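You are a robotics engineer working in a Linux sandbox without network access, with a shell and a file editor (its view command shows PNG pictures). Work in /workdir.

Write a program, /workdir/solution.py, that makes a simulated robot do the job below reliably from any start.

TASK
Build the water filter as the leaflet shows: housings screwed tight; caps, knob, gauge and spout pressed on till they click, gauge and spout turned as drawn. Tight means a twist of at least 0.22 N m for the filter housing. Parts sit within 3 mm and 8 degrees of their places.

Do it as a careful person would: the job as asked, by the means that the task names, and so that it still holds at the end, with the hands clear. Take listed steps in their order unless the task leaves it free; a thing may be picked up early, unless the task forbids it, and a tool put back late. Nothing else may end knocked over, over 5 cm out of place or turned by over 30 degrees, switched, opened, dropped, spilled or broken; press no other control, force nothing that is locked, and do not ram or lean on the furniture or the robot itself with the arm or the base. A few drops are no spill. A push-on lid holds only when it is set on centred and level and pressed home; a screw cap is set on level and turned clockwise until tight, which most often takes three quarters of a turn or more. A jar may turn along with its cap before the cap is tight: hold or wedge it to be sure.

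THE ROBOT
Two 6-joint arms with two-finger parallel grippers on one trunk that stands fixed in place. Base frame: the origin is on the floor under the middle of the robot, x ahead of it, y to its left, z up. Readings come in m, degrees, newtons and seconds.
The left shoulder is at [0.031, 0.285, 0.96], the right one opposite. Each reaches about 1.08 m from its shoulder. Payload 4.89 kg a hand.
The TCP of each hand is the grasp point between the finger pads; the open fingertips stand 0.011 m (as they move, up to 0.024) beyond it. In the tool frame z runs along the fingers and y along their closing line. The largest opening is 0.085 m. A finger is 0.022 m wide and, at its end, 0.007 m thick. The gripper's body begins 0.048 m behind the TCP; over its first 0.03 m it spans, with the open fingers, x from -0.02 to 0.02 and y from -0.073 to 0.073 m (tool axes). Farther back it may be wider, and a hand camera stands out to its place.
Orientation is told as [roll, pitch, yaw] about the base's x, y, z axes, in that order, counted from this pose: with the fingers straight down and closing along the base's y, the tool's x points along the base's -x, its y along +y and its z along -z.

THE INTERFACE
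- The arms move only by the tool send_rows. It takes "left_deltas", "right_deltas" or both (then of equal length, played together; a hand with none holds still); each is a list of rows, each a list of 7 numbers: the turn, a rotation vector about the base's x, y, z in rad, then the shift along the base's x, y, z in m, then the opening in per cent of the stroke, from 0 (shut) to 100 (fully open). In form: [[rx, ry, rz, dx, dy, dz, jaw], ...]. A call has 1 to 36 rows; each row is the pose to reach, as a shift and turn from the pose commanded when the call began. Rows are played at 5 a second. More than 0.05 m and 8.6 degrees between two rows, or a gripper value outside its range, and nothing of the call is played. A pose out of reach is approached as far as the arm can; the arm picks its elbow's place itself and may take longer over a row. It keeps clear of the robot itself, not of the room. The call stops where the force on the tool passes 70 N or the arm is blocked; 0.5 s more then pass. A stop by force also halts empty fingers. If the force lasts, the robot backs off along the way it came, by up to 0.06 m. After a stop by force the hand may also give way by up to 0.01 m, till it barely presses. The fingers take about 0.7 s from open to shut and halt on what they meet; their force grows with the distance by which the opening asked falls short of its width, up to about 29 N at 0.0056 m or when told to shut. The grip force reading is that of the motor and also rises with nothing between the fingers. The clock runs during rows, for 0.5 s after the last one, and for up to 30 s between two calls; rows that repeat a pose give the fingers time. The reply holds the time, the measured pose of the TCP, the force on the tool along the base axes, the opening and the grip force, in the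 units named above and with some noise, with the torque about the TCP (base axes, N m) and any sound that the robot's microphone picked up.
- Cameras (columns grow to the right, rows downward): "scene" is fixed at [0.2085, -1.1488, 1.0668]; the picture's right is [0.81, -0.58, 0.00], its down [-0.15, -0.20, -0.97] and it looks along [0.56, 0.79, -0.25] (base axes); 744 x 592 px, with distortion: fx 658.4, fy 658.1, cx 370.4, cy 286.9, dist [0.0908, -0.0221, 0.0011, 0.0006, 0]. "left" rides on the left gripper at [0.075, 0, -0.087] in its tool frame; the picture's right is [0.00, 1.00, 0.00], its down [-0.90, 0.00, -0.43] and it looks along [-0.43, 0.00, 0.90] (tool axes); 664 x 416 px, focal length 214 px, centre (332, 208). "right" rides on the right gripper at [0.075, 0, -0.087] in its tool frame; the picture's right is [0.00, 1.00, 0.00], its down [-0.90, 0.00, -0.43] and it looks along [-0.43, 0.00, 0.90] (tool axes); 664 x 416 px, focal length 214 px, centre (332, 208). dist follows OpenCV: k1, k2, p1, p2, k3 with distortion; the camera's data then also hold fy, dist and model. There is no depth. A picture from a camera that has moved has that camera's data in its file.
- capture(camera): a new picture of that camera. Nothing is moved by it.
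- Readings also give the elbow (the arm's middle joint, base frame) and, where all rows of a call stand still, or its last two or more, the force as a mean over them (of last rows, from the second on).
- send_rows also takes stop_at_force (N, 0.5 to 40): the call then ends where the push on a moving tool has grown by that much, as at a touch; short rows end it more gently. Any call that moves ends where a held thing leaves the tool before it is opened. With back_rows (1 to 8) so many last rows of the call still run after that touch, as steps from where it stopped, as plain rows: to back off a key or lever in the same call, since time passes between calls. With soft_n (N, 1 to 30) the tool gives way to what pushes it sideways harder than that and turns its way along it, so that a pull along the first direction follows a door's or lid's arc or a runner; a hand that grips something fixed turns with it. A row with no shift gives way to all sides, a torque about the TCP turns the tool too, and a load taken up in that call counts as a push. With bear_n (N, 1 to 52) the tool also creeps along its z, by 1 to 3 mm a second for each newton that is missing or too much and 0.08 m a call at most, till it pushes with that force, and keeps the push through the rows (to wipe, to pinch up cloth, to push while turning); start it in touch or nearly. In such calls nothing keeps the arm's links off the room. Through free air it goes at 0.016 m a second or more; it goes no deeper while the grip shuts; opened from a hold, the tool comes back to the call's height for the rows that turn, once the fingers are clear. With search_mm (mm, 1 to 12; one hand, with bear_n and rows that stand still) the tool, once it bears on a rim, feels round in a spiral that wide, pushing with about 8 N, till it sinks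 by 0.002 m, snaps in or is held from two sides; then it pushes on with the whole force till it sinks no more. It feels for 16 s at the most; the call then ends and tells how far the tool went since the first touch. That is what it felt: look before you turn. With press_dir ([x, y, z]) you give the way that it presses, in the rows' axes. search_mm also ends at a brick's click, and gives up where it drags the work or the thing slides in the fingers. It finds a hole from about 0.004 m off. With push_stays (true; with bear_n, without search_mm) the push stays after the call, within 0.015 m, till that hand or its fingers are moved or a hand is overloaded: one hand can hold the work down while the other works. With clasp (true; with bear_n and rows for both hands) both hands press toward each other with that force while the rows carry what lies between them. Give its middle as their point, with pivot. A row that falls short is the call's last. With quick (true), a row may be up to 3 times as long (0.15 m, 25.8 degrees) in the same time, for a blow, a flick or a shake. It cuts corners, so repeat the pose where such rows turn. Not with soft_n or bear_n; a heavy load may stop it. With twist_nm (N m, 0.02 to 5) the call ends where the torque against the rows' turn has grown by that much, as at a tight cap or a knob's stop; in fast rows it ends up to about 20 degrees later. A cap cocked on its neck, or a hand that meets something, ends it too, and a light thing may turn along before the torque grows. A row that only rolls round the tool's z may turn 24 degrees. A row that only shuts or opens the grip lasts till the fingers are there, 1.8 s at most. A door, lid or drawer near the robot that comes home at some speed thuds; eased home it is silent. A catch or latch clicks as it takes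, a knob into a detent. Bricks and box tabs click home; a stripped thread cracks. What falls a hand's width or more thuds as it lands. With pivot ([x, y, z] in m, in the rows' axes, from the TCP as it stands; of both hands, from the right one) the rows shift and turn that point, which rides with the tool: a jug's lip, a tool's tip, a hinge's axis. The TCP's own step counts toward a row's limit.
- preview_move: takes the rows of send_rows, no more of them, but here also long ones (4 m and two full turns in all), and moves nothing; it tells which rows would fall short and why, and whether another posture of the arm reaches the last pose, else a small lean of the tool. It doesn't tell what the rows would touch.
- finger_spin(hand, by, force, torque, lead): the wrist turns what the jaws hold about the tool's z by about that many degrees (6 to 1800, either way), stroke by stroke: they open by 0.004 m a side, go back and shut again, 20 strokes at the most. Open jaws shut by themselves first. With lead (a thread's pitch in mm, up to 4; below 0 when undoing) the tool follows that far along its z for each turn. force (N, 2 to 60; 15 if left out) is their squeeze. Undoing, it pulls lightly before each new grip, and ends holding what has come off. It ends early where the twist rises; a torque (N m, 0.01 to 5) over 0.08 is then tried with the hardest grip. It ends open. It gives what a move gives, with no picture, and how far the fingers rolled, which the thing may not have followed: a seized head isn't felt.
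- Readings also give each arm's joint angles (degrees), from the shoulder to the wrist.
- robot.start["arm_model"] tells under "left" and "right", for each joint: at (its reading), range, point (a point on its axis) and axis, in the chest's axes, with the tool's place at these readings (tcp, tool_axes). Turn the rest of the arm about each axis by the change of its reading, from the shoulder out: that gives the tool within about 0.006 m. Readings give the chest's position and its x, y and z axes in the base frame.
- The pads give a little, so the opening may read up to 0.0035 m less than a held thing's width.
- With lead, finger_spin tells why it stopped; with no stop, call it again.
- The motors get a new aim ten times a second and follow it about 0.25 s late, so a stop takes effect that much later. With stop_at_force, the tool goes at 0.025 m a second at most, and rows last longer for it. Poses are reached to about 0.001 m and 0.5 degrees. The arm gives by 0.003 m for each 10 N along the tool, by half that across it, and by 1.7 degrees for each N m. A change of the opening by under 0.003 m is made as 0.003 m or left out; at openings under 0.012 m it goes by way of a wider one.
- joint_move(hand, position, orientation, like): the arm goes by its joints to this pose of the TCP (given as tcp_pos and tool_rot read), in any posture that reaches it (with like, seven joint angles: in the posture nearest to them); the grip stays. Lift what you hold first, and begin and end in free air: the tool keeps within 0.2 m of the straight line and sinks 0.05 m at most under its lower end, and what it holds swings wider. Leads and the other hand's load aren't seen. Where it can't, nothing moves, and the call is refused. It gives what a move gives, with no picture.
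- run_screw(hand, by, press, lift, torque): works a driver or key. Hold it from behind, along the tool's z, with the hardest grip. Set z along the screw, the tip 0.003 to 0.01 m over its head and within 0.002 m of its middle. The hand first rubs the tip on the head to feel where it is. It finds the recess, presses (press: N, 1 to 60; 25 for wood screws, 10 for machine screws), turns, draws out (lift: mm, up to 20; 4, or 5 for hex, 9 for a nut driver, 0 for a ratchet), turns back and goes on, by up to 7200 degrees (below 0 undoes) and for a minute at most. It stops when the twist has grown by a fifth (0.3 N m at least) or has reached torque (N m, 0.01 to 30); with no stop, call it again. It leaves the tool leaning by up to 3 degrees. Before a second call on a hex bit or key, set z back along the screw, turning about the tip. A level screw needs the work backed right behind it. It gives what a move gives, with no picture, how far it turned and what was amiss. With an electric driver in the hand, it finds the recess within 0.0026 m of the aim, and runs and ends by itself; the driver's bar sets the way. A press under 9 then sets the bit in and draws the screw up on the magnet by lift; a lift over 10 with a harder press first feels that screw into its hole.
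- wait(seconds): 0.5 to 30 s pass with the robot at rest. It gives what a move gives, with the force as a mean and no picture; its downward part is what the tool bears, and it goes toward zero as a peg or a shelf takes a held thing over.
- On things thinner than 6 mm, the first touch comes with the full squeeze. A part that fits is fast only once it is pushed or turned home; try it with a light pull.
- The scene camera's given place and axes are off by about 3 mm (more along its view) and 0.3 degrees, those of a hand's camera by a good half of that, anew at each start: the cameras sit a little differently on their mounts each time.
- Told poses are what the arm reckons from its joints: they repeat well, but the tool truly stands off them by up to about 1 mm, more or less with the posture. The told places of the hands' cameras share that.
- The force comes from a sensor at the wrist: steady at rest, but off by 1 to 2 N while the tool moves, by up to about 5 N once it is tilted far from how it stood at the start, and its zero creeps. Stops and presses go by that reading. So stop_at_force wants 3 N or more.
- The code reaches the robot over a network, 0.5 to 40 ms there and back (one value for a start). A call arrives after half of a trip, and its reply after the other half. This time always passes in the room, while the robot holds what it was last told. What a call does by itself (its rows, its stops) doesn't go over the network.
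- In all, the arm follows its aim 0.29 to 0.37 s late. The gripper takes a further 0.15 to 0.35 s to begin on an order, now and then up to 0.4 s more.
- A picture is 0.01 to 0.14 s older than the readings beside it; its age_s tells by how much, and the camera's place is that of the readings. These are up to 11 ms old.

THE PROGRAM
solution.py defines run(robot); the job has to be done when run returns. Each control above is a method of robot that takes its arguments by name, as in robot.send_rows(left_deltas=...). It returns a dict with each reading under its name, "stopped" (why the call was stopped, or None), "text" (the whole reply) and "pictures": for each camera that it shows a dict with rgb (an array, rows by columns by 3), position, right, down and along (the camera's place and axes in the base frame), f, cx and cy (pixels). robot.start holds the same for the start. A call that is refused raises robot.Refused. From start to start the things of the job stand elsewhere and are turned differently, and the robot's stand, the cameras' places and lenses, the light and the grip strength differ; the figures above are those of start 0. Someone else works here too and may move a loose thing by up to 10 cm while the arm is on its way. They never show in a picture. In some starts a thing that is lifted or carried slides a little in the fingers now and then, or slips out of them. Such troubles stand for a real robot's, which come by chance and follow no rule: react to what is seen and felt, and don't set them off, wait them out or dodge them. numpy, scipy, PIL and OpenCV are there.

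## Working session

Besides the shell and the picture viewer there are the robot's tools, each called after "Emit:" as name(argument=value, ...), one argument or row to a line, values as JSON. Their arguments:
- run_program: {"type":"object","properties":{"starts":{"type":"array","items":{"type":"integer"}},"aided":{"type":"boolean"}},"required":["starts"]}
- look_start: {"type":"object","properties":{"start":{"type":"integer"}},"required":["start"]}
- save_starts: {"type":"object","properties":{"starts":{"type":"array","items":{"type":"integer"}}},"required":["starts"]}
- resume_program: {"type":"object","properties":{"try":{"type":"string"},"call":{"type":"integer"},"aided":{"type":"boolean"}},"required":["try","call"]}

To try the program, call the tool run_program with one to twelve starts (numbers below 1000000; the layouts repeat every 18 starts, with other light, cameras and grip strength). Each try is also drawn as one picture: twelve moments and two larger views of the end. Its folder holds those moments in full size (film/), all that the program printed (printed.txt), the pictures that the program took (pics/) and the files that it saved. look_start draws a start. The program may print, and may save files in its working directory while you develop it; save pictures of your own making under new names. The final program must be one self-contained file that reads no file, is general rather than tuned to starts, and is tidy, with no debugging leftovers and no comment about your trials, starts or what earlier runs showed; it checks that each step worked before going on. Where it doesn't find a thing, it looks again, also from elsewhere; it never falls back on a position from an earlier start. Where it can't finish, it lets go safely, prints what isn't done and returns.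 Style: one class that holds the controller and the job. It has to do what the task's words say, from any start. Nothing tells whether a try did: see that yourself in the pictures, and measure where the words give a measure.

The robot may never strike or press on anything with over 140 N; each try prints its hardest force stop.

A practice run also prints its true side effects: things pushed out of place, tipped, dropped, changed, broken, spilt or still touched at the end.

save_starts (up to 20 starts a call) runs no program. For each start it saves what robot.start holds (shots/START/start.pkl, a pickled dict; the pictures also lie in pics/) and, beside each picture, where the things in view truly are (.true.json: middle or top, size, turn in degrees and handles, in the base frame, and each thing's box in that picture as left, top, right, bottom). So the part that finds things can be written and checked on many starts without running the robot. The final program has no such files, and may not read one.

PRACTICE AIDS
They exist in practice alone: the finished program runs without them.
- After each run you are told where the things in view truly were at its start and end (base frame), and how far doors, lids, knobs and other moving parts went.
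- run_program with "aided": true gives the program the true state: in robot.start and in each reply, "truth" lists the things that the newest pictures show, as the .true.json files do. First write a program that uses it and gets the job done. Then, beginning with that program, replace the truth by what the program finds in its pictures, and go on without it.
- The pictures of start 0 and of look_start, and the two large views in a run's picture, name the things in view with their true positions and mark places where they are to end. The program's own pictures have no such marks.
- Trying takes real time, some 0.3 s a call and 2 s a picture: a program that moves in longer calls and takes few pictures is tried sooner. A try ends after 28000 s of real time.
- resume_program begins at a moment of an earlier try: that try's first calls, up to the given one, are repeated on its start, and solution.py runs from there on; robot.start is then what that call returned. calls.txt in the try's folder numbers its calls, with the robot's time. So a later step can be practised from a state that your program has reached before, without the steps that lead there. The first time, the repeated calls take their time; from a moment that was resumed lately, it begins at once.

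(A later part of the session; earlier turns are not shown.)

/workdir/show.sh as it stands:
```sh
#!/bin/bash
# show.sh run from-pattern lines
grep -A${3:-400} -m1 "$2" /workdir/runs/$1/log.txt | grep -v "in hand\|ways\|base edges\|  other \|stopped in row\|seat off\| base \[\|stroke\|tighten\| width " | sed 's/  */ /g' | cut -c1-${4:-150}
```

```bash
cd /workdir && ./show.sh 021_start15 "== black cap" 110 170
```

```text
 101.1 17 == black cap
 107.6 17 sight1 0.72 [ 679.5 -659.2 718.6] tilt 180.0 yaw -0.0 err [ 0.5 -0.2 0.6] yaw 31 tilt 180
 121.0 20 identified [(0.66, 180), (0.64, 177), (0.6, 177), (0.55, 0), (0.51, 6), (0.5, 9), (0.48, 170), (0.39, 20)]
 121.0 20 sight3 0.76 [ 679.6 -659.1 718.6] tilt 180.0 yaw 0.0 err [ 0.6 -0.1 0.6] yaw 31 tilt 180
 121.0 84 rearrange 180 [ 0.612 -0.298 0.727] 50 42
 121.0 84 plan right cost 0.3 lean 180 yaw 40 -> 0 [ -0. 0. -10.9] gaps 12 44
 154.1 85 sight4 0.77 [ 679.5 -659.3 718.6] tilt 180.0 yaw 0.0 err [ 0.5 -0.3 0.6] yaw 31 tilt 180
 166.7 85 held 0.44 [ 612.7 -297.7 735. ] tilt 178.9 yaw -40.0 err [ 0.7 -0.7 0. ] yaw -9 tilt 180
 173.1 85 == black cap
 188.7 88 identified [(0.64, 180), (0.62, 177), (0.61, 176), (0.58, 174), (0.55, 0), (0.51, 7), (0.5, 9), (0.44, 14)]
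 188.7 88 sight3 0.74 [ 612. -298.4 718.6] tilt 180.0 yaw 0.0 err [ 0. -0.4 0.6] yaw -9 tilt 180
 188.7 205 rearrange 180 [ 0.612 -0.298 0.727] 90 43
 188.7 205 plan right cost 0.0 lean 180 yaw 0 -> -0 [ -0. 0. -10.9] gaps 42 44
 223.1 205 sight4 0.74 [ 611.9 -298.4 718.6] tilt 180.0 yaw 0.0 err [-0.1 -0.4 0.6] yaw -9 tilt 180
 230.7 205 held 0.47 [ 611.9 -298.5 735.3] tilt 179.7 yaw 0.0 err [ 0.9 -0.5 -0.7] yaw -8 tilt 180
 237.2 205 == black cap
 252.7 209 identified [(0.65, 180), (0.62, 176), (0.62, 177), (0.55, 0), (0.54, 173), (0.52, 7), (0.52, 5), (0.44, 17)]
 252.7 209 sight3 0.74 [ 612. -298.7 718.6] tilt 180.0 yaw 0.0 err [ 1. -0.7 0.6] yaw -8 tilt 180
 252.7 335 rearrange 180 [ 0.612 -0.298 0.727] 50 43
 252.7 335 plan right cost 0.0 lean 180 yaw 0 -> 0 [ -0. 0. -10.9] gaps 42 44
 287.1 335 sight4 0.74 [ 611.7 -298.8 718.6] tilt 180.0 yaw 0.0 err [ 0.7 -0.8 0.6] yaw -8 tilt 180
 294.5 335 held 0.42 [ 611.9 -297.7 735.2] tilt 179.6 yaw 0.0 err [-0.1 0.3 0.2] yaw -8 tilt 180
 301.1 335 == black cap
 316.1 338 identified [(0.67, 180), (0.64, 178), (0.64, 178), (0.62, 175), (0.57, 0), (0.51, 8), (0.5, 5), (0.41, 19)]
 316.1 338 sight3 0.75 [ 612.9 -298.8 718.6] tilt 180.0 yaw 0.0 err [ 0.9 -0.8 0.6] yaw -8 tilt 180
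 316.1 467 rearrange 180 [ 0.612 -0.298 0.727] 50 43
 316.1 467 plan right cost 0.0 lean 180 yaw 50 -> 50 [ -0. 0. -10.9] gaps 24 26
 348.8 467 sight4 0.75 [ 612.9 -298.9 718.6] tilt 180.0 yaw 0.0 err [ 0.9 -0.9 0.6] yaw -8 tilt 180
 356.2 468 held 0.38 [ 612.3 -298.6 735.6] tilt 179.5 yaw 0.0 err [ 0.3 -0.6 -0.4] yaw -8 tilt 180
 362.8 468 == black cap
 379.1 470 identified [(0.66, 180), (0.62, 177), (0.61, 178), (0.56, 0), (0.52, 9), (0.48, 12), (0.42, 16), (0.41, 18)]
 379.1 470 sight3 0.76 [ 612.7 -298.2 718.6] tilt 180.0 yaw 0.0 err [ 0.7 -0.2 0.6] yaw -8 tilt 180
 379.1 561 rearrange 180 [ 0.612 -0.298 0.727] 90 43
 379.1 561 plan right cost 0.0 lean 180 yaw -50 -> -50 [ -0. -0. -10.9] gaps 24 26
 415.6 561 sight4 0.75 [ 612.6 -298.1 718.6] tilt 180.0 yaw 0.0 err [ 0.6 -0.1 0.6] yaw -8 tilt 180
 423.1 561 held 0.48 [ 611.9 -297.2 735.3] tilt 179.8 yaw 0.0 err [-0.1 -0.2 0.3] yaw -9 tilt 179
 429.8 561 == black cap
 446.1 564 identified [(0.66, 180), (0.63, 177), (0.62, 177), (0.57, 0), (0.51, 7), (0.49, 11), (0.4, 20), (0.39, 18)]
 446.1 564 sight3 0.75 [ 612.8 -298.1 718.6] tilt 180.0 yaw 0.0 err [ 0.8 -0.1 0.6] yaw -9 tilt 180
 446.1 682 rearrange 180 [ 0.612 -0.298 0.727] 90 43
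 446.1 682 plan right cost 0.0 lean 180 yaw 90 -> 90 [ 0. 0. -10.9] gaps 25 28
 477.6 682 sight4 0.75 [ 612.8 -298.4 718.6] tilt 180.0 yaw 0.0 err [ 0.8 -0.4 0.6] yaw -9 tilt 180
 484.9 682 held 0.44 [ 612.9 -298.3 735.8] tilt 179.8 yaw -0.4 err [-0.1 -0.3 -0.2] yaw -10 tilt 180
 491.4 682 == black cap
 509.3 684 identified [(0.65, 180), (0.62, 177), (0.6, 177), (0.55, 0), (0.53, 6), (0.51, 7), (0.48, 169), (0.41, 20)]
 509.3 684 sight3 0.74 [ 611.8 -297.8 718.6] tilt 180.0 yaw 0.0 err [ 0.8 -0.8 0.6] yaw -9 tilt 180
 509.3 772 rearrange 180 [ 0.612 -0.298 0.727] 90 43
 509.3 772 plan right cost 0.0 lean 180 yaw -90 -> -90 [ -0. -0. -10.9] gaps 26 28
 548.2 773 sight4 0.74 [ 611.8 -297.7 718.6] tilt 180.0 yaw 0.0 err [ 0.8 -0.7 0.6] yaw -9 tilt 180
 555.7 773 held 0.41 [ 612.6 -297.4 735.3] tilt 179.1 yaw -0.1 err [ 0.6 -0.4 -0.7] yaw -10 tilt 179
 563.4 773 == black cap
 581.1 776 identified [(0.66, 180), (0.61, 178), (0.61, 178), (0.57, 174), (0.56, 0), (0.51, 7), (0.49, 9), (0.43, 20)]
 581.1 776 sight3 0.75 [ 610.9 -298. 718.6] tilt 180.0 yaw 0.0 err [-0.1 0. 0.6] yaw -11 tilt 180
 581.1 901 rearrange 180 [ 0.612 -0.298 0.727] 90 43
 581.1 901 plan right cost 0.0 lean 180 yaw 0 -> -0 [ -0. 0. -10.9] gaps 42 44
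 615.6 901 sight4 0.75 [ 610.8 -298. 718.6] tilt 180.0 yaw 0.0 err [-0.2 -0. 0.6] yaw -11 tilt 180
```

```bash
cd /workdir && ./show.sh 021_start15 "== blue cap" 400 170 | grep -v "held\|plan\|lowered\|pressed\|confirm\|sight2\|sight4" | awk '$1<1790' | head -70
```

```text
1020.5 1523 == blue cap
1025.0 1523 sight1 0.70 [ 671. -700.3 718.6] tilt 0.0 yaw -0.0 
1036.8 1524 INJECTED DROP blue cap [ 0.676 -0.566 0.799] None
1036.8 1524 SETBACK it slipped out of the fingers
1036.8 1524 == blue cap
1062.0 1524 search blue cap [(0.78, 0, [675.0, -616.0, 728.0])]
1079.9 1526 identified [(0.58, 0), (0.55, 1), (0.55, 1), (0.49, 180), (0.46, 177), (0.4, 17), (0.38, 19), (0.35, 163)]
1079.9 1526 sight3 0.75 [ 674.8 -616.1 727.6] tilt 0.0 yaw 0.0 
1108.8 1527 searched: short 0.6 [-0.1 0.6 2.5]
1111.0 1527 * snap None
1114.9 1527 == gauge
1117.2 1527 sight1 0.55 [ 681. -385.4 731. ] tilt 0.0 yaw -6.0 
1142.4 1527 * snap None
1145.5 1527 askew 10.3
1147.4 1528 askew 2.8
1148.5 1528 askew 0.0
1151.5 1528 == knob
1155.1 1528 sight1 0.64 [ 680.2 -442.1 732. ] tilt 0.0 yaw -0.0 
1169.1 1528 INJECTED DROP knob [ 0.688 -0.324 0.792] None
1169.1 1528 SETBACK it slipped out of the fingers
1169.1 1528 == knob
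1192.8 1529 search knob [(0.7, 180, [688.0, -389.0, 732.0])]
1211.1 1531 identified [(0.52, 180), (0.49, 177), (0.48, 177), (0.45, 17), (0.45, 0), (0.4, 28), (0.4, 21), (0.39, 39)]
1211.1 1532 sight3 0.71 [ 688.7 -388.7 732. ] tilt 180.0 yaw -0.0 
1211.1 1562 rearrange 90 [ 0.68 -0.684 0.725] -130 22
1267.6 1563 == knob
1284.7 1565 identified [(0.42, 90), (0.42, 90), (0.41, 90), (0.38, 92), (0.3, 0), (0.3, 17), (0.29, 30), (0.29, 25)]
1284.7 1565 sight3 0.59 [ 672.1 -693.2 724.9] tilt 90.0 yaw -130.2 
1284.7 1569 rearrange 0 [ 0.672 -0.694 0.71 ] -89 5
1314.8 1570 == knob
1331.5 1572 identified [(0.54, 0), (0.51, 2), (0.4, 11), (0.38, 24), (0.35, 179), (0.35, 25), (0.32, 38), (0.3, 37)]
1331.5 1572 sight3 0.75 [ 672.2 -694.7 723. ] tilt 0.0 yaw 0.1 
1357.4 1573 searched: short 1.1 [-1.2 0.3 1.8]
1359.6 1573 * snap None
1364.3 1573 == drip tray
1370.0 1573 sight1 0.70 [ 752.9 -500.5 730. ] tilt 0.0 yaw -0.2 err [ 0.9 -0.5 0. ] yaw 0 tilt 0
1388.8 1574 INJECTED DROP drip tray [ 0.725 -0.384 0.908] thud
1388.8 1574 SETBACK it slipped out of the fingers
1388.8 1574 == drip tray
1411.4 1577 search drip tray [(0.61, 0, [718.0, -411.0, 730.0])]
1434.8 1579 identified [(0.61, 179), (0.61, 179), (0.61, 179), (0.61, 179), (0.61, 179), (0.61, 179), (0.58, 178), (0.57, 178)]
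1434.8 1579 sight3 0.72 [ 718.6 -410.4 730. ] tilt 180.0 yaw -148.1 err [ 0.6 -0.4 0. ] yaw -148 tilt 180
1434.8 1624 rearrange 90 [ 0.665 -0.702 0.737] 50 50
1508.2 1625 == drip tray
1524.9 1627 identified [(0.59, 90), (0.58, 90), (0.43, 90), (0.32, 97), (0.28, 46), (0.26, 122), (0.25, 99), (0.22, 60)]
1524.9 1627 sight3 0.68 [ 672.2 -694.4 737.3] tilt 90.0 yaw 49.7 err [ 1.2 -0.4 0.3] yaw -130 tilt 90
1524.9 1639 rearrange 0 [ 0.672 -0.694 0.71 ] -89 24
1565.4 1640 == drip tray
1581.3 1642 identified [(0.61, 180), (0.61, 0), (0.61, 180), (0.61, 0), (0.61, 0), (0.6, 0), (0.6, 0), (0.6, 180)]
1581.3 1642 sight3 0.70 [ 673.3 -694.1 721. ] tilt 180.0 yaw -89.3 err [ 0.3 -0.1 0. ] yaw -179 tilt 0
1581.3 1665 rearrange 180 [ 0.672 -0.694 0.732] 50 50
1624.9 1666 == drip tray
1641.2 1668 identified [(0.58, 0), (0.58, 0), (0.58, 0), (0.58, 0), (0.58, 0), (0.58, 0), (0.35, 179), (0.34, 180)]
1641.2 1668 sight3 0.67 [ 672.5 -695.6 721. ] tilt 0.0 yaw 50.0 err [ 0.5 -0.6 0. ] yaw 140 tilt 0
1670.2 1669 == drip grid
1677.5 1669 sight1 0.54 [ 680. -551.5 736.5] tilt 0.0 yaw 90.6 err [ 1. -0.5 0.5] yaw -89 tilt 0
1689.1 1669 INJECTED DROP drip grid [ 0.697 -0.401 0.815] None
1689.1 1669 SETBACK it slipped out of the fingers
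1689.1 1669 == drip grid
1713.3 1674 search drip grid [(0.56, 0, [687.0, -486.0, 736.0])]
1736.9 1680 identified [(0.48, 0), (0.48, 0), (0.47, 0), (0.47, 0), (0.45, 1), (0.45, 1), (0.35, 0), (0.33, 8)]
1736.9 1680 sight3 0.60 [ 687. -485.7 736.5] tilt 0.0 yaw 91.1 err [ 1. -0.7 0.5] yaw -88 tilt 0
1763.9 1680 tapped: short 0.8
1766.8 1681 == spout
1770.0 1681 sight1 0.15 [ 762. -376.9 787. ] tilt 2.8 yaw -177.7 
1783.5 1708 identified [(0.31, 95), (0.3, 91), (0.25, 90), (0.21, 91), (0.21, 91), (0.21, 90), (0.19, 108), (0.19, 101)]
1783.5 1708 sight3 0.44 [ 769.4 -389.4 731. ] tilt 93.8 yaw 22.0 
1783.5 1859 SETBACK there is no way to grip it
1783.5 1859 == spout
```

```bash
cd /workdir && for r in 021_start8 021_start10; do grep -A14 "INJECTED" runs/$r/log.txt | grep -v "in hand\|ways\|base\|  other \|width\|held" | sed 's/  */ /g' | cut -c1-190; done
```

```text
 145.1 22 INJECTED DROP white cap [ 0.673 -0.465 0.794] None
 145.1 22 SETBACK it slipped out of the fingers
 145.1 22 == white cap
 170.4 24 search white cap [(0.69, 0, [674.0, -508.0, 728.0])]
 189.7 26 identified [(0.51, 0), (0.49, 2), (0.47, 3), (0.42, 180), (0.38, 177), (0.38, 177), (0.36, 17), (0.34, 17)]
 189.7 26 sight3 0.61 [ 674.4 -508. 727.6] tilt 0.0 yaw -0.1 err [0.4 1. 0.6] yaw 4 tilt 0
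 189.7 27 plan right cost 0.8 lean 0 yaw -0 -> 5 [ 0. 0. 27.9] gaps 32 9
 196.9 27 sight4 0.62 [ 674.4 -508. 727.6] tilt 0.0 yaw -0.1 err [0.4 1. 0.6] yaw 4 tilt 0
 90.7 17 INJECTED DROP white cap [ 0.673 -0.147 0.808] None
 90.7 17 SETBACK it slipped out of the fingers
 90.7 17 == white cap
 115.8 18 search white cap [(0.63, 0, [685.0, -260.0, 728.0])]
 135.3 21 identified [(0.5, 0), (0.46, 2), (0.44, 3), (0.34, 180), (0.33, 22), (0.33, 21), (0.29, 166), (0.28, 37)]
 135.3 21 sight3 0.64 [ 685.8 -259.9 727.6] tilt 0.0 yaw -0.0 err [-0.2 1.1 0.6] yaw -14 tilt 0
 135.3 24 plan right cost 5.9 lean 0 yaw -80 -> -4 [ 0.9 -4.9 27.9] gaps 3 9
 150.8 24 sight4 0.63 [ 685.8 -259.9 727.6] tilt 0.0 yaw -0.0 err [-0.2 1.1 0.6] yaw -14 tilt 0
--
 313.9 31 INJECTED DROP knob [ 0.673 -0.159 0.792] None
 313.9 31 SETBACK it slipped out of the fingers
 313.9 31 == knob
 338.4 33 search knob [(0.76, 0, [683.0, -197.0, 723.0])]
 357.6 36 identified [(0.49, 0), (0.37, 16), (0.37, 16), (0.36, 22), (0.36, 22), (0.34, 180), (0.32, 35), (0.29, 42)]
 357.6 36 sight3 0.69 [ 683.4 -196.5 723. ] tilt 0.0 yaw -0.0 
 357.6 36 plan right cost 1.9 lean 0 yaw -80 -> -54 [ 0. 0. 34.9] gaps 16 14
 369.3 36 sight4 0.70 [ 683.5 -196.5 723. ] tilt 0.0 yaw -0.0 
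```

```bash
cd /workdir && ls && wc -l src/*.py && cat build.py && cat ed.py && cat show.sh
```

```text
H.py
R.pkl
ba.pkl
ba.py
build.py
bun.py
devbase.py
devcal.py
dry.py
dry2.py
e1.py
e2.py
e3.py
e4.py
e5.py
e6.py
ed.py
geo.py
lib0.py
m.png
mont.py
mounts.pkl
o1.txt
o2.txt
parts.py
parts2.py
pics
runs
shots
show.sh
solution.py
src
src_018
src_019
src_019b
start0
t1.py
t10.py
t11.py
t12.py
t13.py
t14.py
t15.py
t16.py
t17.py
t18.py
t19.py
t2.py
t20.py
t21.py
t3.py
t4.py
t5.py
t6.py
t7.py
t8.py
t9.py
tmpd
v
vis.py
  328 src/a_head.py
  328 src/b_vision.py
  975 src/c_class.py
 1631 total
import glob,sys
s=''.join(open(f).read() for f in sorted(glob.glob('/workdir/src/*.py')))
if 'final' in sys.argv: s=''.join(l for l in s.splitlines(True) if not l.rstrip().endswith('#D'))
for a in sys.argv[1:]:
    if a.startswith('{'): s=s.replace('TEST = {}','TEST = '+a)
compile(s,'solution.py','exec');open('/workdir/solution.py','w').write(s);print(len(s.splitlines()),'lines')
import re
def sub(f,a,b,n=1):
    f='/workdir/src/'+{'a':'a_head.py','b':'b_vision.py','c':'c_class.py'}[f];s=open(f).read()
    assert s.count(a)>=1,('missing',a[:70]);assert n==0 or s.count(a)==n,('count',s.count(a),a[:70])
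    open(f,'w').write(s.replace(a,b))
def func(f,name,new):
    f='/workdir/src/'+{'a':'a_head.py','b':'b_vision.py','c':'c_class.py'}[f];L=open(f).read().split('\n')
    i=[k for k,l in enumerate(L) if re.match(r'(    )?def %s\('%name,l)];assert len(i)==1,(name,i);i=i[0]
    ind=len(L[i])-len(L[i].lstrip());j=i+1
    while j<len(L) and (not L[j].strip() or L[j].strip()=='#D' or len(L[j])-len(L[j].lstrip())>ind): j+=1
    while not L[j-1].strip() or L[j-1].strip()=='#D': j-=1
    L[i:j]=new.strip('\n').split('\n') if new else [];open(f,'w').write('\n'.join(L))
#!/bin/bash
# show.sh run from-pattern lines
grep -A${3:-400} -m1 "$2" /workdir/runs/$1/log.txt | grep -v "in hand\|ways\|base edges\|  other \|stopped in row\|seat off\| base \[\|stroke\|tighten\| width " | sed 's/  */ /g' | cut -c1-${4:-150}
```

```bash
cd /workdir && cat src/a_head.py
```

```text
"""Builds the water filter: seals, cartridges, centring rings, housings, caps, gauge, knob, tray, grid, spout.

Parts are found by laying their edges and colours onto the pictures of the hand cameras. The tables of
shapes are written in millimetres, with the origin under the middle of a part. All else is in metres and
degrees, and a pose is a 4 x 4 matrix.
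"""
import time  #D
from itertools import product
from types import SimpleNamespace as Record

import cv2
import numpy as np
from numpy.linalg import inv, norm
from scipy.spatial.transform import Rotation

UP = np.array([0.0, 0.0, 1.0])
LEVELS = TABLE, BOARD, RAILS, DECK = 0.710, 0.719, 0.726, 0.738  # heights of what parts rest on
CELL = 0.003                                                     # of the map of the table
MAP = np.stack(np.meshgrid(np.arange(0.42, 1.05, CELL), np.arange(-0.85, 0.7, CELL), indexing='ij'), -1)
SIDES = {'left': 1, 'right': -1}
STROKE = 0.085
STIFFNESS = np.array([5000, 5000, 2400])                         # N/m, of the arm with the fingers down
HOVER = 0.012                                                    # a part is lined up this far over its socket
THREAD_TRAVEL, THREAD_PITCH = 0.009, 0.003
TIGHT = 0.36                                                     # N m, well over the twist that is asked
TEST = {}  #D
SURVEY = {'left': [(0.65, 0.17), (0.78, 0.20), (0.78, 0.36), (0.65, 0.42)],
          'right': [(0.65, -0.66), (0.78, -0.58), (0.65, -0.42), (0.78, -0.32), (0.71, -0.12)]}


# Poses

def pose(place=(0, 0, 0), roll=0, pitch=0, yaw=0):
    matrix = np.eye(4)
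    matrix[:3, :3] = Rotation.from_euler('xyz', [roll, pitch, yaw], degrees=True).as_matrix()
    matrix[:3, 3] = place
    return matrix


def tool_pose(place, roll=0, pitch=0, yaw=0):
    return pose(place, roll, pitch, yaw) * [-1, 1, -1, 1]


def apply(matrix, points):
    return np.asarray(points) @ matrix[:3, :3].T + matrix[:3, 3]


def raised(matrix, height):
    return pose(height * UP) @ matrix


def nudged(matrix, change, frame):
    """The pose after a shift (mm) and a turn along and about the axes of the frame."""
    return frame @ pose(np.divide(change[:3], 1000), *change[3:6]) @ inv(frame) @ matrix


def apart(first, second):
    """The distance and the angle between two poses."""
    turn = Rotation.from_matrix(first[:3, :3] @ second[:3, :3].T)
    return norm(first[:3, 3] - second[:3, 3]), np.degrees(turn.magnitude())


def tilt(matrix):
    return np.degrees(np.arccos(np.clip(matrix[2, 2], -1, 1)))


def heading(matrix):
    """The yaw of poses whose y axis is about level."""
    return np.degrees(np.arctan2(-matrix[..., 0, 1], matrix[..., 1, 1]))


def leaned(matrix, lean, centre):
    """The pose after the least turn about the centre that brings it to this tilt."""
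    axis = np.cross(UP, matrix[:3, 2] + [1e-9, 0, 0])
    turn = np.eye(4)
    turn[:3, :3] = Rotation.from_rotvec(axis / norm(axis) * (lean - tilt(matrix)), degrees=True).as_matrix()
    return pose(centre) @ turn @ pose(-centre) @ matrix


def wrap(angle, period=360):
    return (angle + period / 2) % period - period / 2


def lattice(reach, step, heights=(0,)):
    """Shifts on a square lattice that is given in millimetres."""
    steps = np.arange(-reach, reach + 0.1, step)
    return np.array(list(product(steps, steps, heights))) / 1000


SPINS = np.array([pose(yaw=yaw) for yaw in range(0, 360, 10)])


# The arms and hands

def fingertip(opening):
    """How far the fingertips stand beyond the TCP."""
    return 0.0113 + 0.0572 * (np.sqrt(1 - (opening / 0.1144 - 0.103) ** 2) - 0.767)


def hand_boxes(opening):
    """The hand as boxes in the tool frame: pads, fingers, links, palm, flange, camera, plug and wrist."""
    half, tip = opening / 2, fingertip(opening)
    finger = np.array([[[-0.011, half, tip - 0.038], [0.011, half + 0.0075, tip]],
                       [[-0.011, half, tip - 0.05], [0.011, half + 0.0125, tip - 0.015]],
                       [[-0.02, half - 0.003, -0.065], [0.02, half + 0.031, tip - 0.044]]])
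    body = [[[-0.02, -0.068, -0.105], [0.02, 0.068, -0.055]], [[-0.04, -0.04, -0.145], [0.04, 0.04, -0.09]],
            [[0.055, -0.018, -0.115], [0.1, 0.018, -0.075]], [[-0.068, -0.015, -0.12], [-0.03, 0.015, -0.08]],
            [[-0.045, -0.045, -0.29], [0.045, 0.045, -0.145]]]
    return np.vstack([np.stack([finger, finger * [1, -1, 1]], 1).reshape(6, 2, 3), body])


def corners(boxes):
    return np.stack([boxes[:, ends, [0, 1, 2]] for ends in product((0, 1), repeat=3)], 1)


def distance_to_boxes(points, boxes, frames):
    """For each frame, the least distance between the points and the boxes that ride on it."""
    local = ((points - frames[:, None, :3, 3]) @ frames[:, :3, :3]).astype(np.float32)
    squares = [(np.maximum(abs(local - box.mean(0)) - abs(box[1] - box[0]) / 2, 0) ** 2).sum(2).min(1, initial=1)
               for box in boxes.astype(np.float32)]
    return np.sqrt(np.min(squares, axis=0))


def arm_posture(hand, tools):
    """For tool poses: the arm's bearing, and where the forearm ends, ahead of and above the shoulder."""
    fingers = tools[..., :3, 2]
    x, y, z = (tools[..., :3, 3] - 0.2423 * fingers - [0.06, 0.42 * SIDES[hand], 0.96]).T
    bearing = np.arctan2(y, x) + SIDES[hand] * np.arcsin(np.minimum(0.1333 / np.hypot(x, y), 1))
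    cos, sin = np.cos(bearing), np.sin(bearing)
    slope = np.arctan2(fingers[..., 0] * cos + fingers[..., 1] * sin, -fingers[..., 2])
    return np.degrees(bearing), x * cos + y * sin - 0.0997 * np.cos(slope), z - 0.0997 * np.sin(slope)


def reachable(hand, tools, span=0.803, twist=150):
    bearing, ahead, above = arm_posture(hand, tools)
    return (np.hypot(ahead, above) < span) & (above > -0.11) & (abs(wrap(heading(tools) - bearing)) < twist)


def between(hand, start, end, shares):
    """Tool poses on the straight way; the wrist turns the way round that its joint allows."""
    ends = []
    for tool in (start, end):
        roll, pitch, yaw = Rotation.from_matrix(tool[:3, :3] * [-1, 1, -1]).as_euler('xyz', degrees=True)
        bearing = arm_posture(hand, tool)[0]
        ends.append(np.r_[tool[:3, 3], roll, pitch, bearing + wrap(yaw - bearing)])
    values = ends[0] + np.outer(shares, ends[1] - ends[0])
    return np.array([tool_pose(value[:3], *value[3:]) for value in values]), norm((ends[1] - ends[0])[3:])


# The parts

def edge_rows(points, along, face, wall, radius=0.0):
    """Edge samples: place, direction, the normals of the two faces that meet there, and a radius.

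    With a radius, the sample lies on the outline of a round body about that place and direction.
    """
    columns = [np.broadcast_to(column, points.shape) for column in (points / 1000, along, face, wall)]
    return np.hstack(columns + [np.full((len(points), 1), radius / 1000)])


def ring_of(radius, z, count=8):
    angles = np.linspace(0, 2 * np.pi, count, endpoint=False)
    return np.c_[radius * np.cos(angles), radius * np.sin(angles), np.full(count, z)]


def circle(radius, z, face=1, wall=False):
    out = ring_of(1, 0, int(np.clip(1.8 * radius, 12, 36)))
    return edge_rows(radius * out + z * UP, np.cross(UP, out), face * UP, out if wall else face * UP)


def square(half, z, face=1, wall=False):
    out = np.repeat(ring_of(1, 0, 4), 8, axis=0)
    along = np.cross(UP, out)
    points = half * (out + np.tile(np.linspace(-0.82, 0.82, 8), 4)[:, None] * along) + z * UP
    return edge_rows(points, along, face * UP, out if wall else face * UP)


def bars(offsets, half, z, count=4):
    points = np.array([(x, y, z) for x in offsets for y in np.linspace(-half, half, count)])
    return edge_rows(points, [0, 1, 0], UP, UP)


def tube(path, radius, face=0):
    along = np.gradient(path, axis=0)
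    along /= norm(along, axis=1, keepdims=True)
    return np.vstack([edge_rows(path, along, face * UP, face * UP, side * radius) for side in (1, -1)])


def flanks(radius, low, high):
    count = int(np.clip((high - low) / 4, 2, 12))
    return tube(np.linspace(low, high, 2 * count + 1)[1::2, None] * UP, radius)


def cylinder(radius, low, high):
    return np.vstack([circle(radius, high, 1, True), circle(radius, low, -1, True), flanks(radius, low, high)])


def bend(y, z, radius, start, count):
    angles = np.radians(np.linspace(start, start - 90, count))
    return np.c_[0 * angles, y + radius * np.cos(angles), z + radius * np.sin(angles)]


def behind_arch(shape):
    """The shape with normals that leave it unseen from where the spout's arch hides it."""
    return np.hstack([shape[:, :6], np.tile([1, -0.3, 0, -1, -0.3, 0], (len(shape), 1)), shape[:, 12:]])


def placed(shape, matrix):
    turned = [shape[:, first:first + 3] @ matrix[:3, :3].T for first in (3, 6, 9)]
    return np.hstack([apply(matrix, shape[:, :3]), *turned, shape[:, 12:]])


def hull_of(shape):
    """Points on the surface of a shape."""
    shape = shape[shape[:, 12] >= 0]
    cos, sin, _ = ring_of(1, 0, 10).T[..., None, None]
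    around = cos * np.cross(shape[:, 3:6], [1, 0, 0]) + sin * [1, 0, 0]
    return np.unique((shape[:, :3] + shape[:, 12:] * around).reshape(-1, 3).round(4), axis=0)


def make_kind(shape, spots, finish, core=None, rests=(0, 90, 180), spins=(0, 0, 0, 0), sides=range(0, 360, 10),
              period=0, least=0.5, sway=0, **sizes):
    """A kind of part.

    spots: where its colour shows; finish: how it is fitted; core: what is round of a part that is not; rests
    and spins: the tilts at which it can lie, and its turn about its own axis then; sides: from where it can be
    gripped; period: the turn after which it looks the same (0 if round); least: the match that counts as seen;
    sway: how far it may lean where it stands. Of the sizes, pinch and offset tell where it is gripped, depth
    how far the fingertips go past there, floor how low on the part they may go and graze how near to the
    ground, entry how far the part sinks into its socket, and spare and slack how much wider than the part the
    fingers open to grip it and to let it go.
    """
    usual = {'offset': 0, 'least_depth': -3.1, 'floor': 0, 'graze': 1.2, 'spare': 12, 'slack': 7}
    sizes = {name: size / 1000 for name, size in {**usual, **sizes}.items()}
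    shape = np.vstack(shape)
    hull = np.vstack([hull_of(shape), 0 * UP, sizes['height'] * UP])
    return Record(shape=shape, hull=hull, spots=spots / 1000, finish=finish, core=core, rests=list(zip(rests, spins)),
                  sides=np.array(sides) // 10, period=period, least=least, sway=sway, **sizes,
                  to_grip=sizes['width'] + sizes['spare'], to_free=sizes['width'] + sizes['slack'])


ARCH = np.vstack([bend(33.6, 101.9, 33.6, 180, 12), np.linspace([0, 37, 135.5], [0, 49, 135.5], 4),
                  bend(52.4, 117.9, 17.6, 90, 7), np.linspace([0, 70, 114], [0, 70, 103], 3)])
CREST = tube(np.vstack([bend(33.6, 101.9, 33.6, 135, 12)[:6], np.linspace([0, 36, 135.5], [0, 50, 135.5], 6),
                        bend(52.4, 117.9, 17.6, 90, 10)[:8]]), 5.45)
RISER = np.vstack([circle(12, 0, -1, True), behind_arch(np.vstack([circle(12, 29.5), flanks(12, 0, 29.5),
                                                                   flanks(5.4, 35, 100)]))])
STEM = np.vstack([circle(8.6, 0.5, -1), circle(5, 0.5, -1), tube(np.linspace(3, 9, 3)[:, None] * UP, 8.6, -1)])
SEAL = make_kind([circle(27.6, 3.8, 1, True), circle(27.6, 1, -1, True), circle(22.4, 3.8)], ring_of(25, 4),
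                 'drop', rests=(0,), height=5, pinch=2.5, depth=3, least_depth=2.9, floor=-9, graze=-1,
                 offset=24.6, width=6.7, spare=8.5, entry=8)
CARTRIDGE = make_kind([cylinder(16.5, 0.5, 77.2), circle(5, 88.5, 1, True), flanks(5, 78, 88)], ring_of(12, 76),
                      'set', rests=(0, 90), height=90, pinch=62, depth=12, width=33, entry=23)
RING = make_kind([cylinder(18, 1.5, 9.2), circle(5.2, 9.2)], ring_of(12, 8), 'set', rests=(0,),
                 height=10, pinch=6, depth=4, width=36, entry=12)
HOUSING = make_kind([cylinder(27.1, 1.2, 15.3), circle(22.5, 15.3), flanks(26.5, 15, 99), circle(26.5, 99, 1, True)],
                    ring_of(24.7, 14), 'screw', least=0.4,
                    height=104, pinch=86, depth=10, width=54, slack=12, entry=76)
CAP = make_kind([cylinder(11, 0.5, 14.4), circle(9.4, 17.1, 1, True), circle(5.2, 0, -1)], ring_of(7.5, 13), 'press',
                height=17.1, pinch=8.5, depth=5, width=21.5, entry=10)
GAUGE = make_kind([cylinder(17, 11.4, 22.3), circle(15.3, 24), circle(11, 24), circle(9, 24), STEM], ring_of(6, 24),
                  'press', rests=(0, 90, 54, 180), period=360,
                  height=24, pinch=19, depth=5, width=34, slack=6, entry=10)
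KNOB = make_kind([cylinder(14.9, 12.8, 22), circle(12.1, 25.7), STEM], ring_of(8, 22), 'press',
                 rests=(0, 90, 64, 180), height=26, pinch=17, depth=8, width=30, entry=10)
TRAY = make_kind([square(27.3, 21, 1, True), square(24, 21), square(26.8, 0.5, -1, True)], ring_of(15, 15), 'set',
                 sides=(0, 90, 180, 270), period=90, height=22, pinch=17, depth=5, floor=8, width=54, entry=7)
GRID = make_kind([square(23.1, 15.6, 1, True), square(19.9, 15.6), square(23, 0, -1, True), circle(5.6, 34.7),
                  flanks(5.7, 20, 34), bars([-14.9, -8.3, 8.3, 14.9], 16, 15.6)], ring_of(15, 15), 'set',
                 rests=(0, 90, 90, 132), spins=(0, 0, 90, 0), period=180, least=0.42,
                 height=35, pinch=28, depth=9, floor=17.5, width=11.8, entry=19)
SPOUT = make_kind([RISER, tube(ARCH, 5.45)], np.vstack([[40 * UP, 60 * UP, 80 * UP], ARCH[::5]]), 'press',
                  core=np.vstack([cylinder(12, 0, 29.5), flanks(5.4, 35, 100)]), rests=(3, 90, 90, 63),
                  spins=(-90, 0, 180, -90), sides=(90, 270), period=360, least=0.42, sway=3,
                  height=135, pinch=92, depth=12, width=10.9, entry=17)
FLAT_SPOUT = Record(**{**vars(SPOUT), 'sides': np.array([0, 18]), 'pinch': 0.06, 'depth': 0.006})
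NECK = make_kind([cylinder(22.1, 28, 42.6), circle(18.5, 42.6), circle(5, 51)], ring_of(20.3, 42), None,
                 height=52, width=44)
POST, SPOUT_POST, FRAME = cylinder(4.9, 28, 37.6), cylinder(4.9, 28, 44.6), square(27.4, 34.2)
RAIL_PAIR = bars([-21, -15, 15, 21], 29, 0, 13)
NECKS = [(-0.140, 0.028), (-0.058, 0.028), (0.024, 0.028)]
DECK_HALF = np.array([0.182, 0.072])

# The leaflet: name, kind, colour, socket, place on the base (to the right and to the back), height and yaw.
STEPS = [
    *[(f'seal {n + 1}', SEAL, 'red', None, neck, DECK, 0) for n, neck in enumerate(NECKS)],
    ('sediment cartridge', CARTRIDGE, 'white', NECK.shape, NECKS[0], DECK, 0),
    ('carbon cartridge', CARTRIDGE, 'black', NECK.shape, NECKS[1], DECK, 0),
    ('mineral cartridge', CARTRIDGE, 'blue', NECK.shape, NECKS[2], DECK, 0),
    *[(f'centring ring {n + 1}', RING, 'yellow', None, neck, 0.816, 0) for n, neck in enumerate(NECKS)],
    *[(f'housing {n + 1}', HOUSING, 'grey', None, neck, 0.743, 0) for n, neck in enumerate(NECKS)],
    ('white cap', CAP, 'white', POST, (-0.140, -0.042), DECK, 0),
    ('black cap', CAP, 'black', POST, (-0.058, -0.042), DECK, 0),
    ('blue cap', CAP, 'blue', POST, (0.024, -0.042), DECK, 0),
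    ('gauge', GAUGE, 'white', POST, (-0.099, -0.042), DECK, 0),
    ('knob', KNOB, 'teal', POST, (0.074, -0.042), DECK, 0),
    ('drip tray', TRAY, 'grey', FRAME, (0.135, -0.029), DECK, 0),
    ('drip grid', GRID, 'grey', None, (0.135, -0.029), 0.7415, 0),
    ('spout', SPOUT, 'busy', SPOUT_POST, (0.135, 0.046), DECK, 180),
]


def lowest(kind, matrix):
    return apply(matrix, kind.hull)[:, 2].min()


def resting(kind, matrix, level=0.0):
    """The pose, raised or lowered till the part rests on a surface at this level."""
    return raised(matrix, level - lowest(kind, matrix))


def lying(kind, lean, spin=0, yaw=0):
    """The pose of a part that rests with its middle over the origin."""
    return resting(kind, pose(pitch=lean, yaw=yaw) @ pose(-kind.height / 2 * UP, yaw=spin))


def middle(kind, matrix):
    return apply(matrix, kind.height / 2 * UP)


def grip_on(kind, lean, back=0.0, aside=0.0):
    """The tool's pose in the frame of a part that it holds."""
    beyond = fingertip(kind.width) - kind.depth + back
    if kind is SEAL:  # both corners of the inner finger have to reach under the middle of the wall
        beyond -= 0.011 * abs(np.tan(np.radians(lean)))
    return tool_pose([0, kind.offset, kind.pinch], pitch=lean) @ pose([aside, 0, -beyond])
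```

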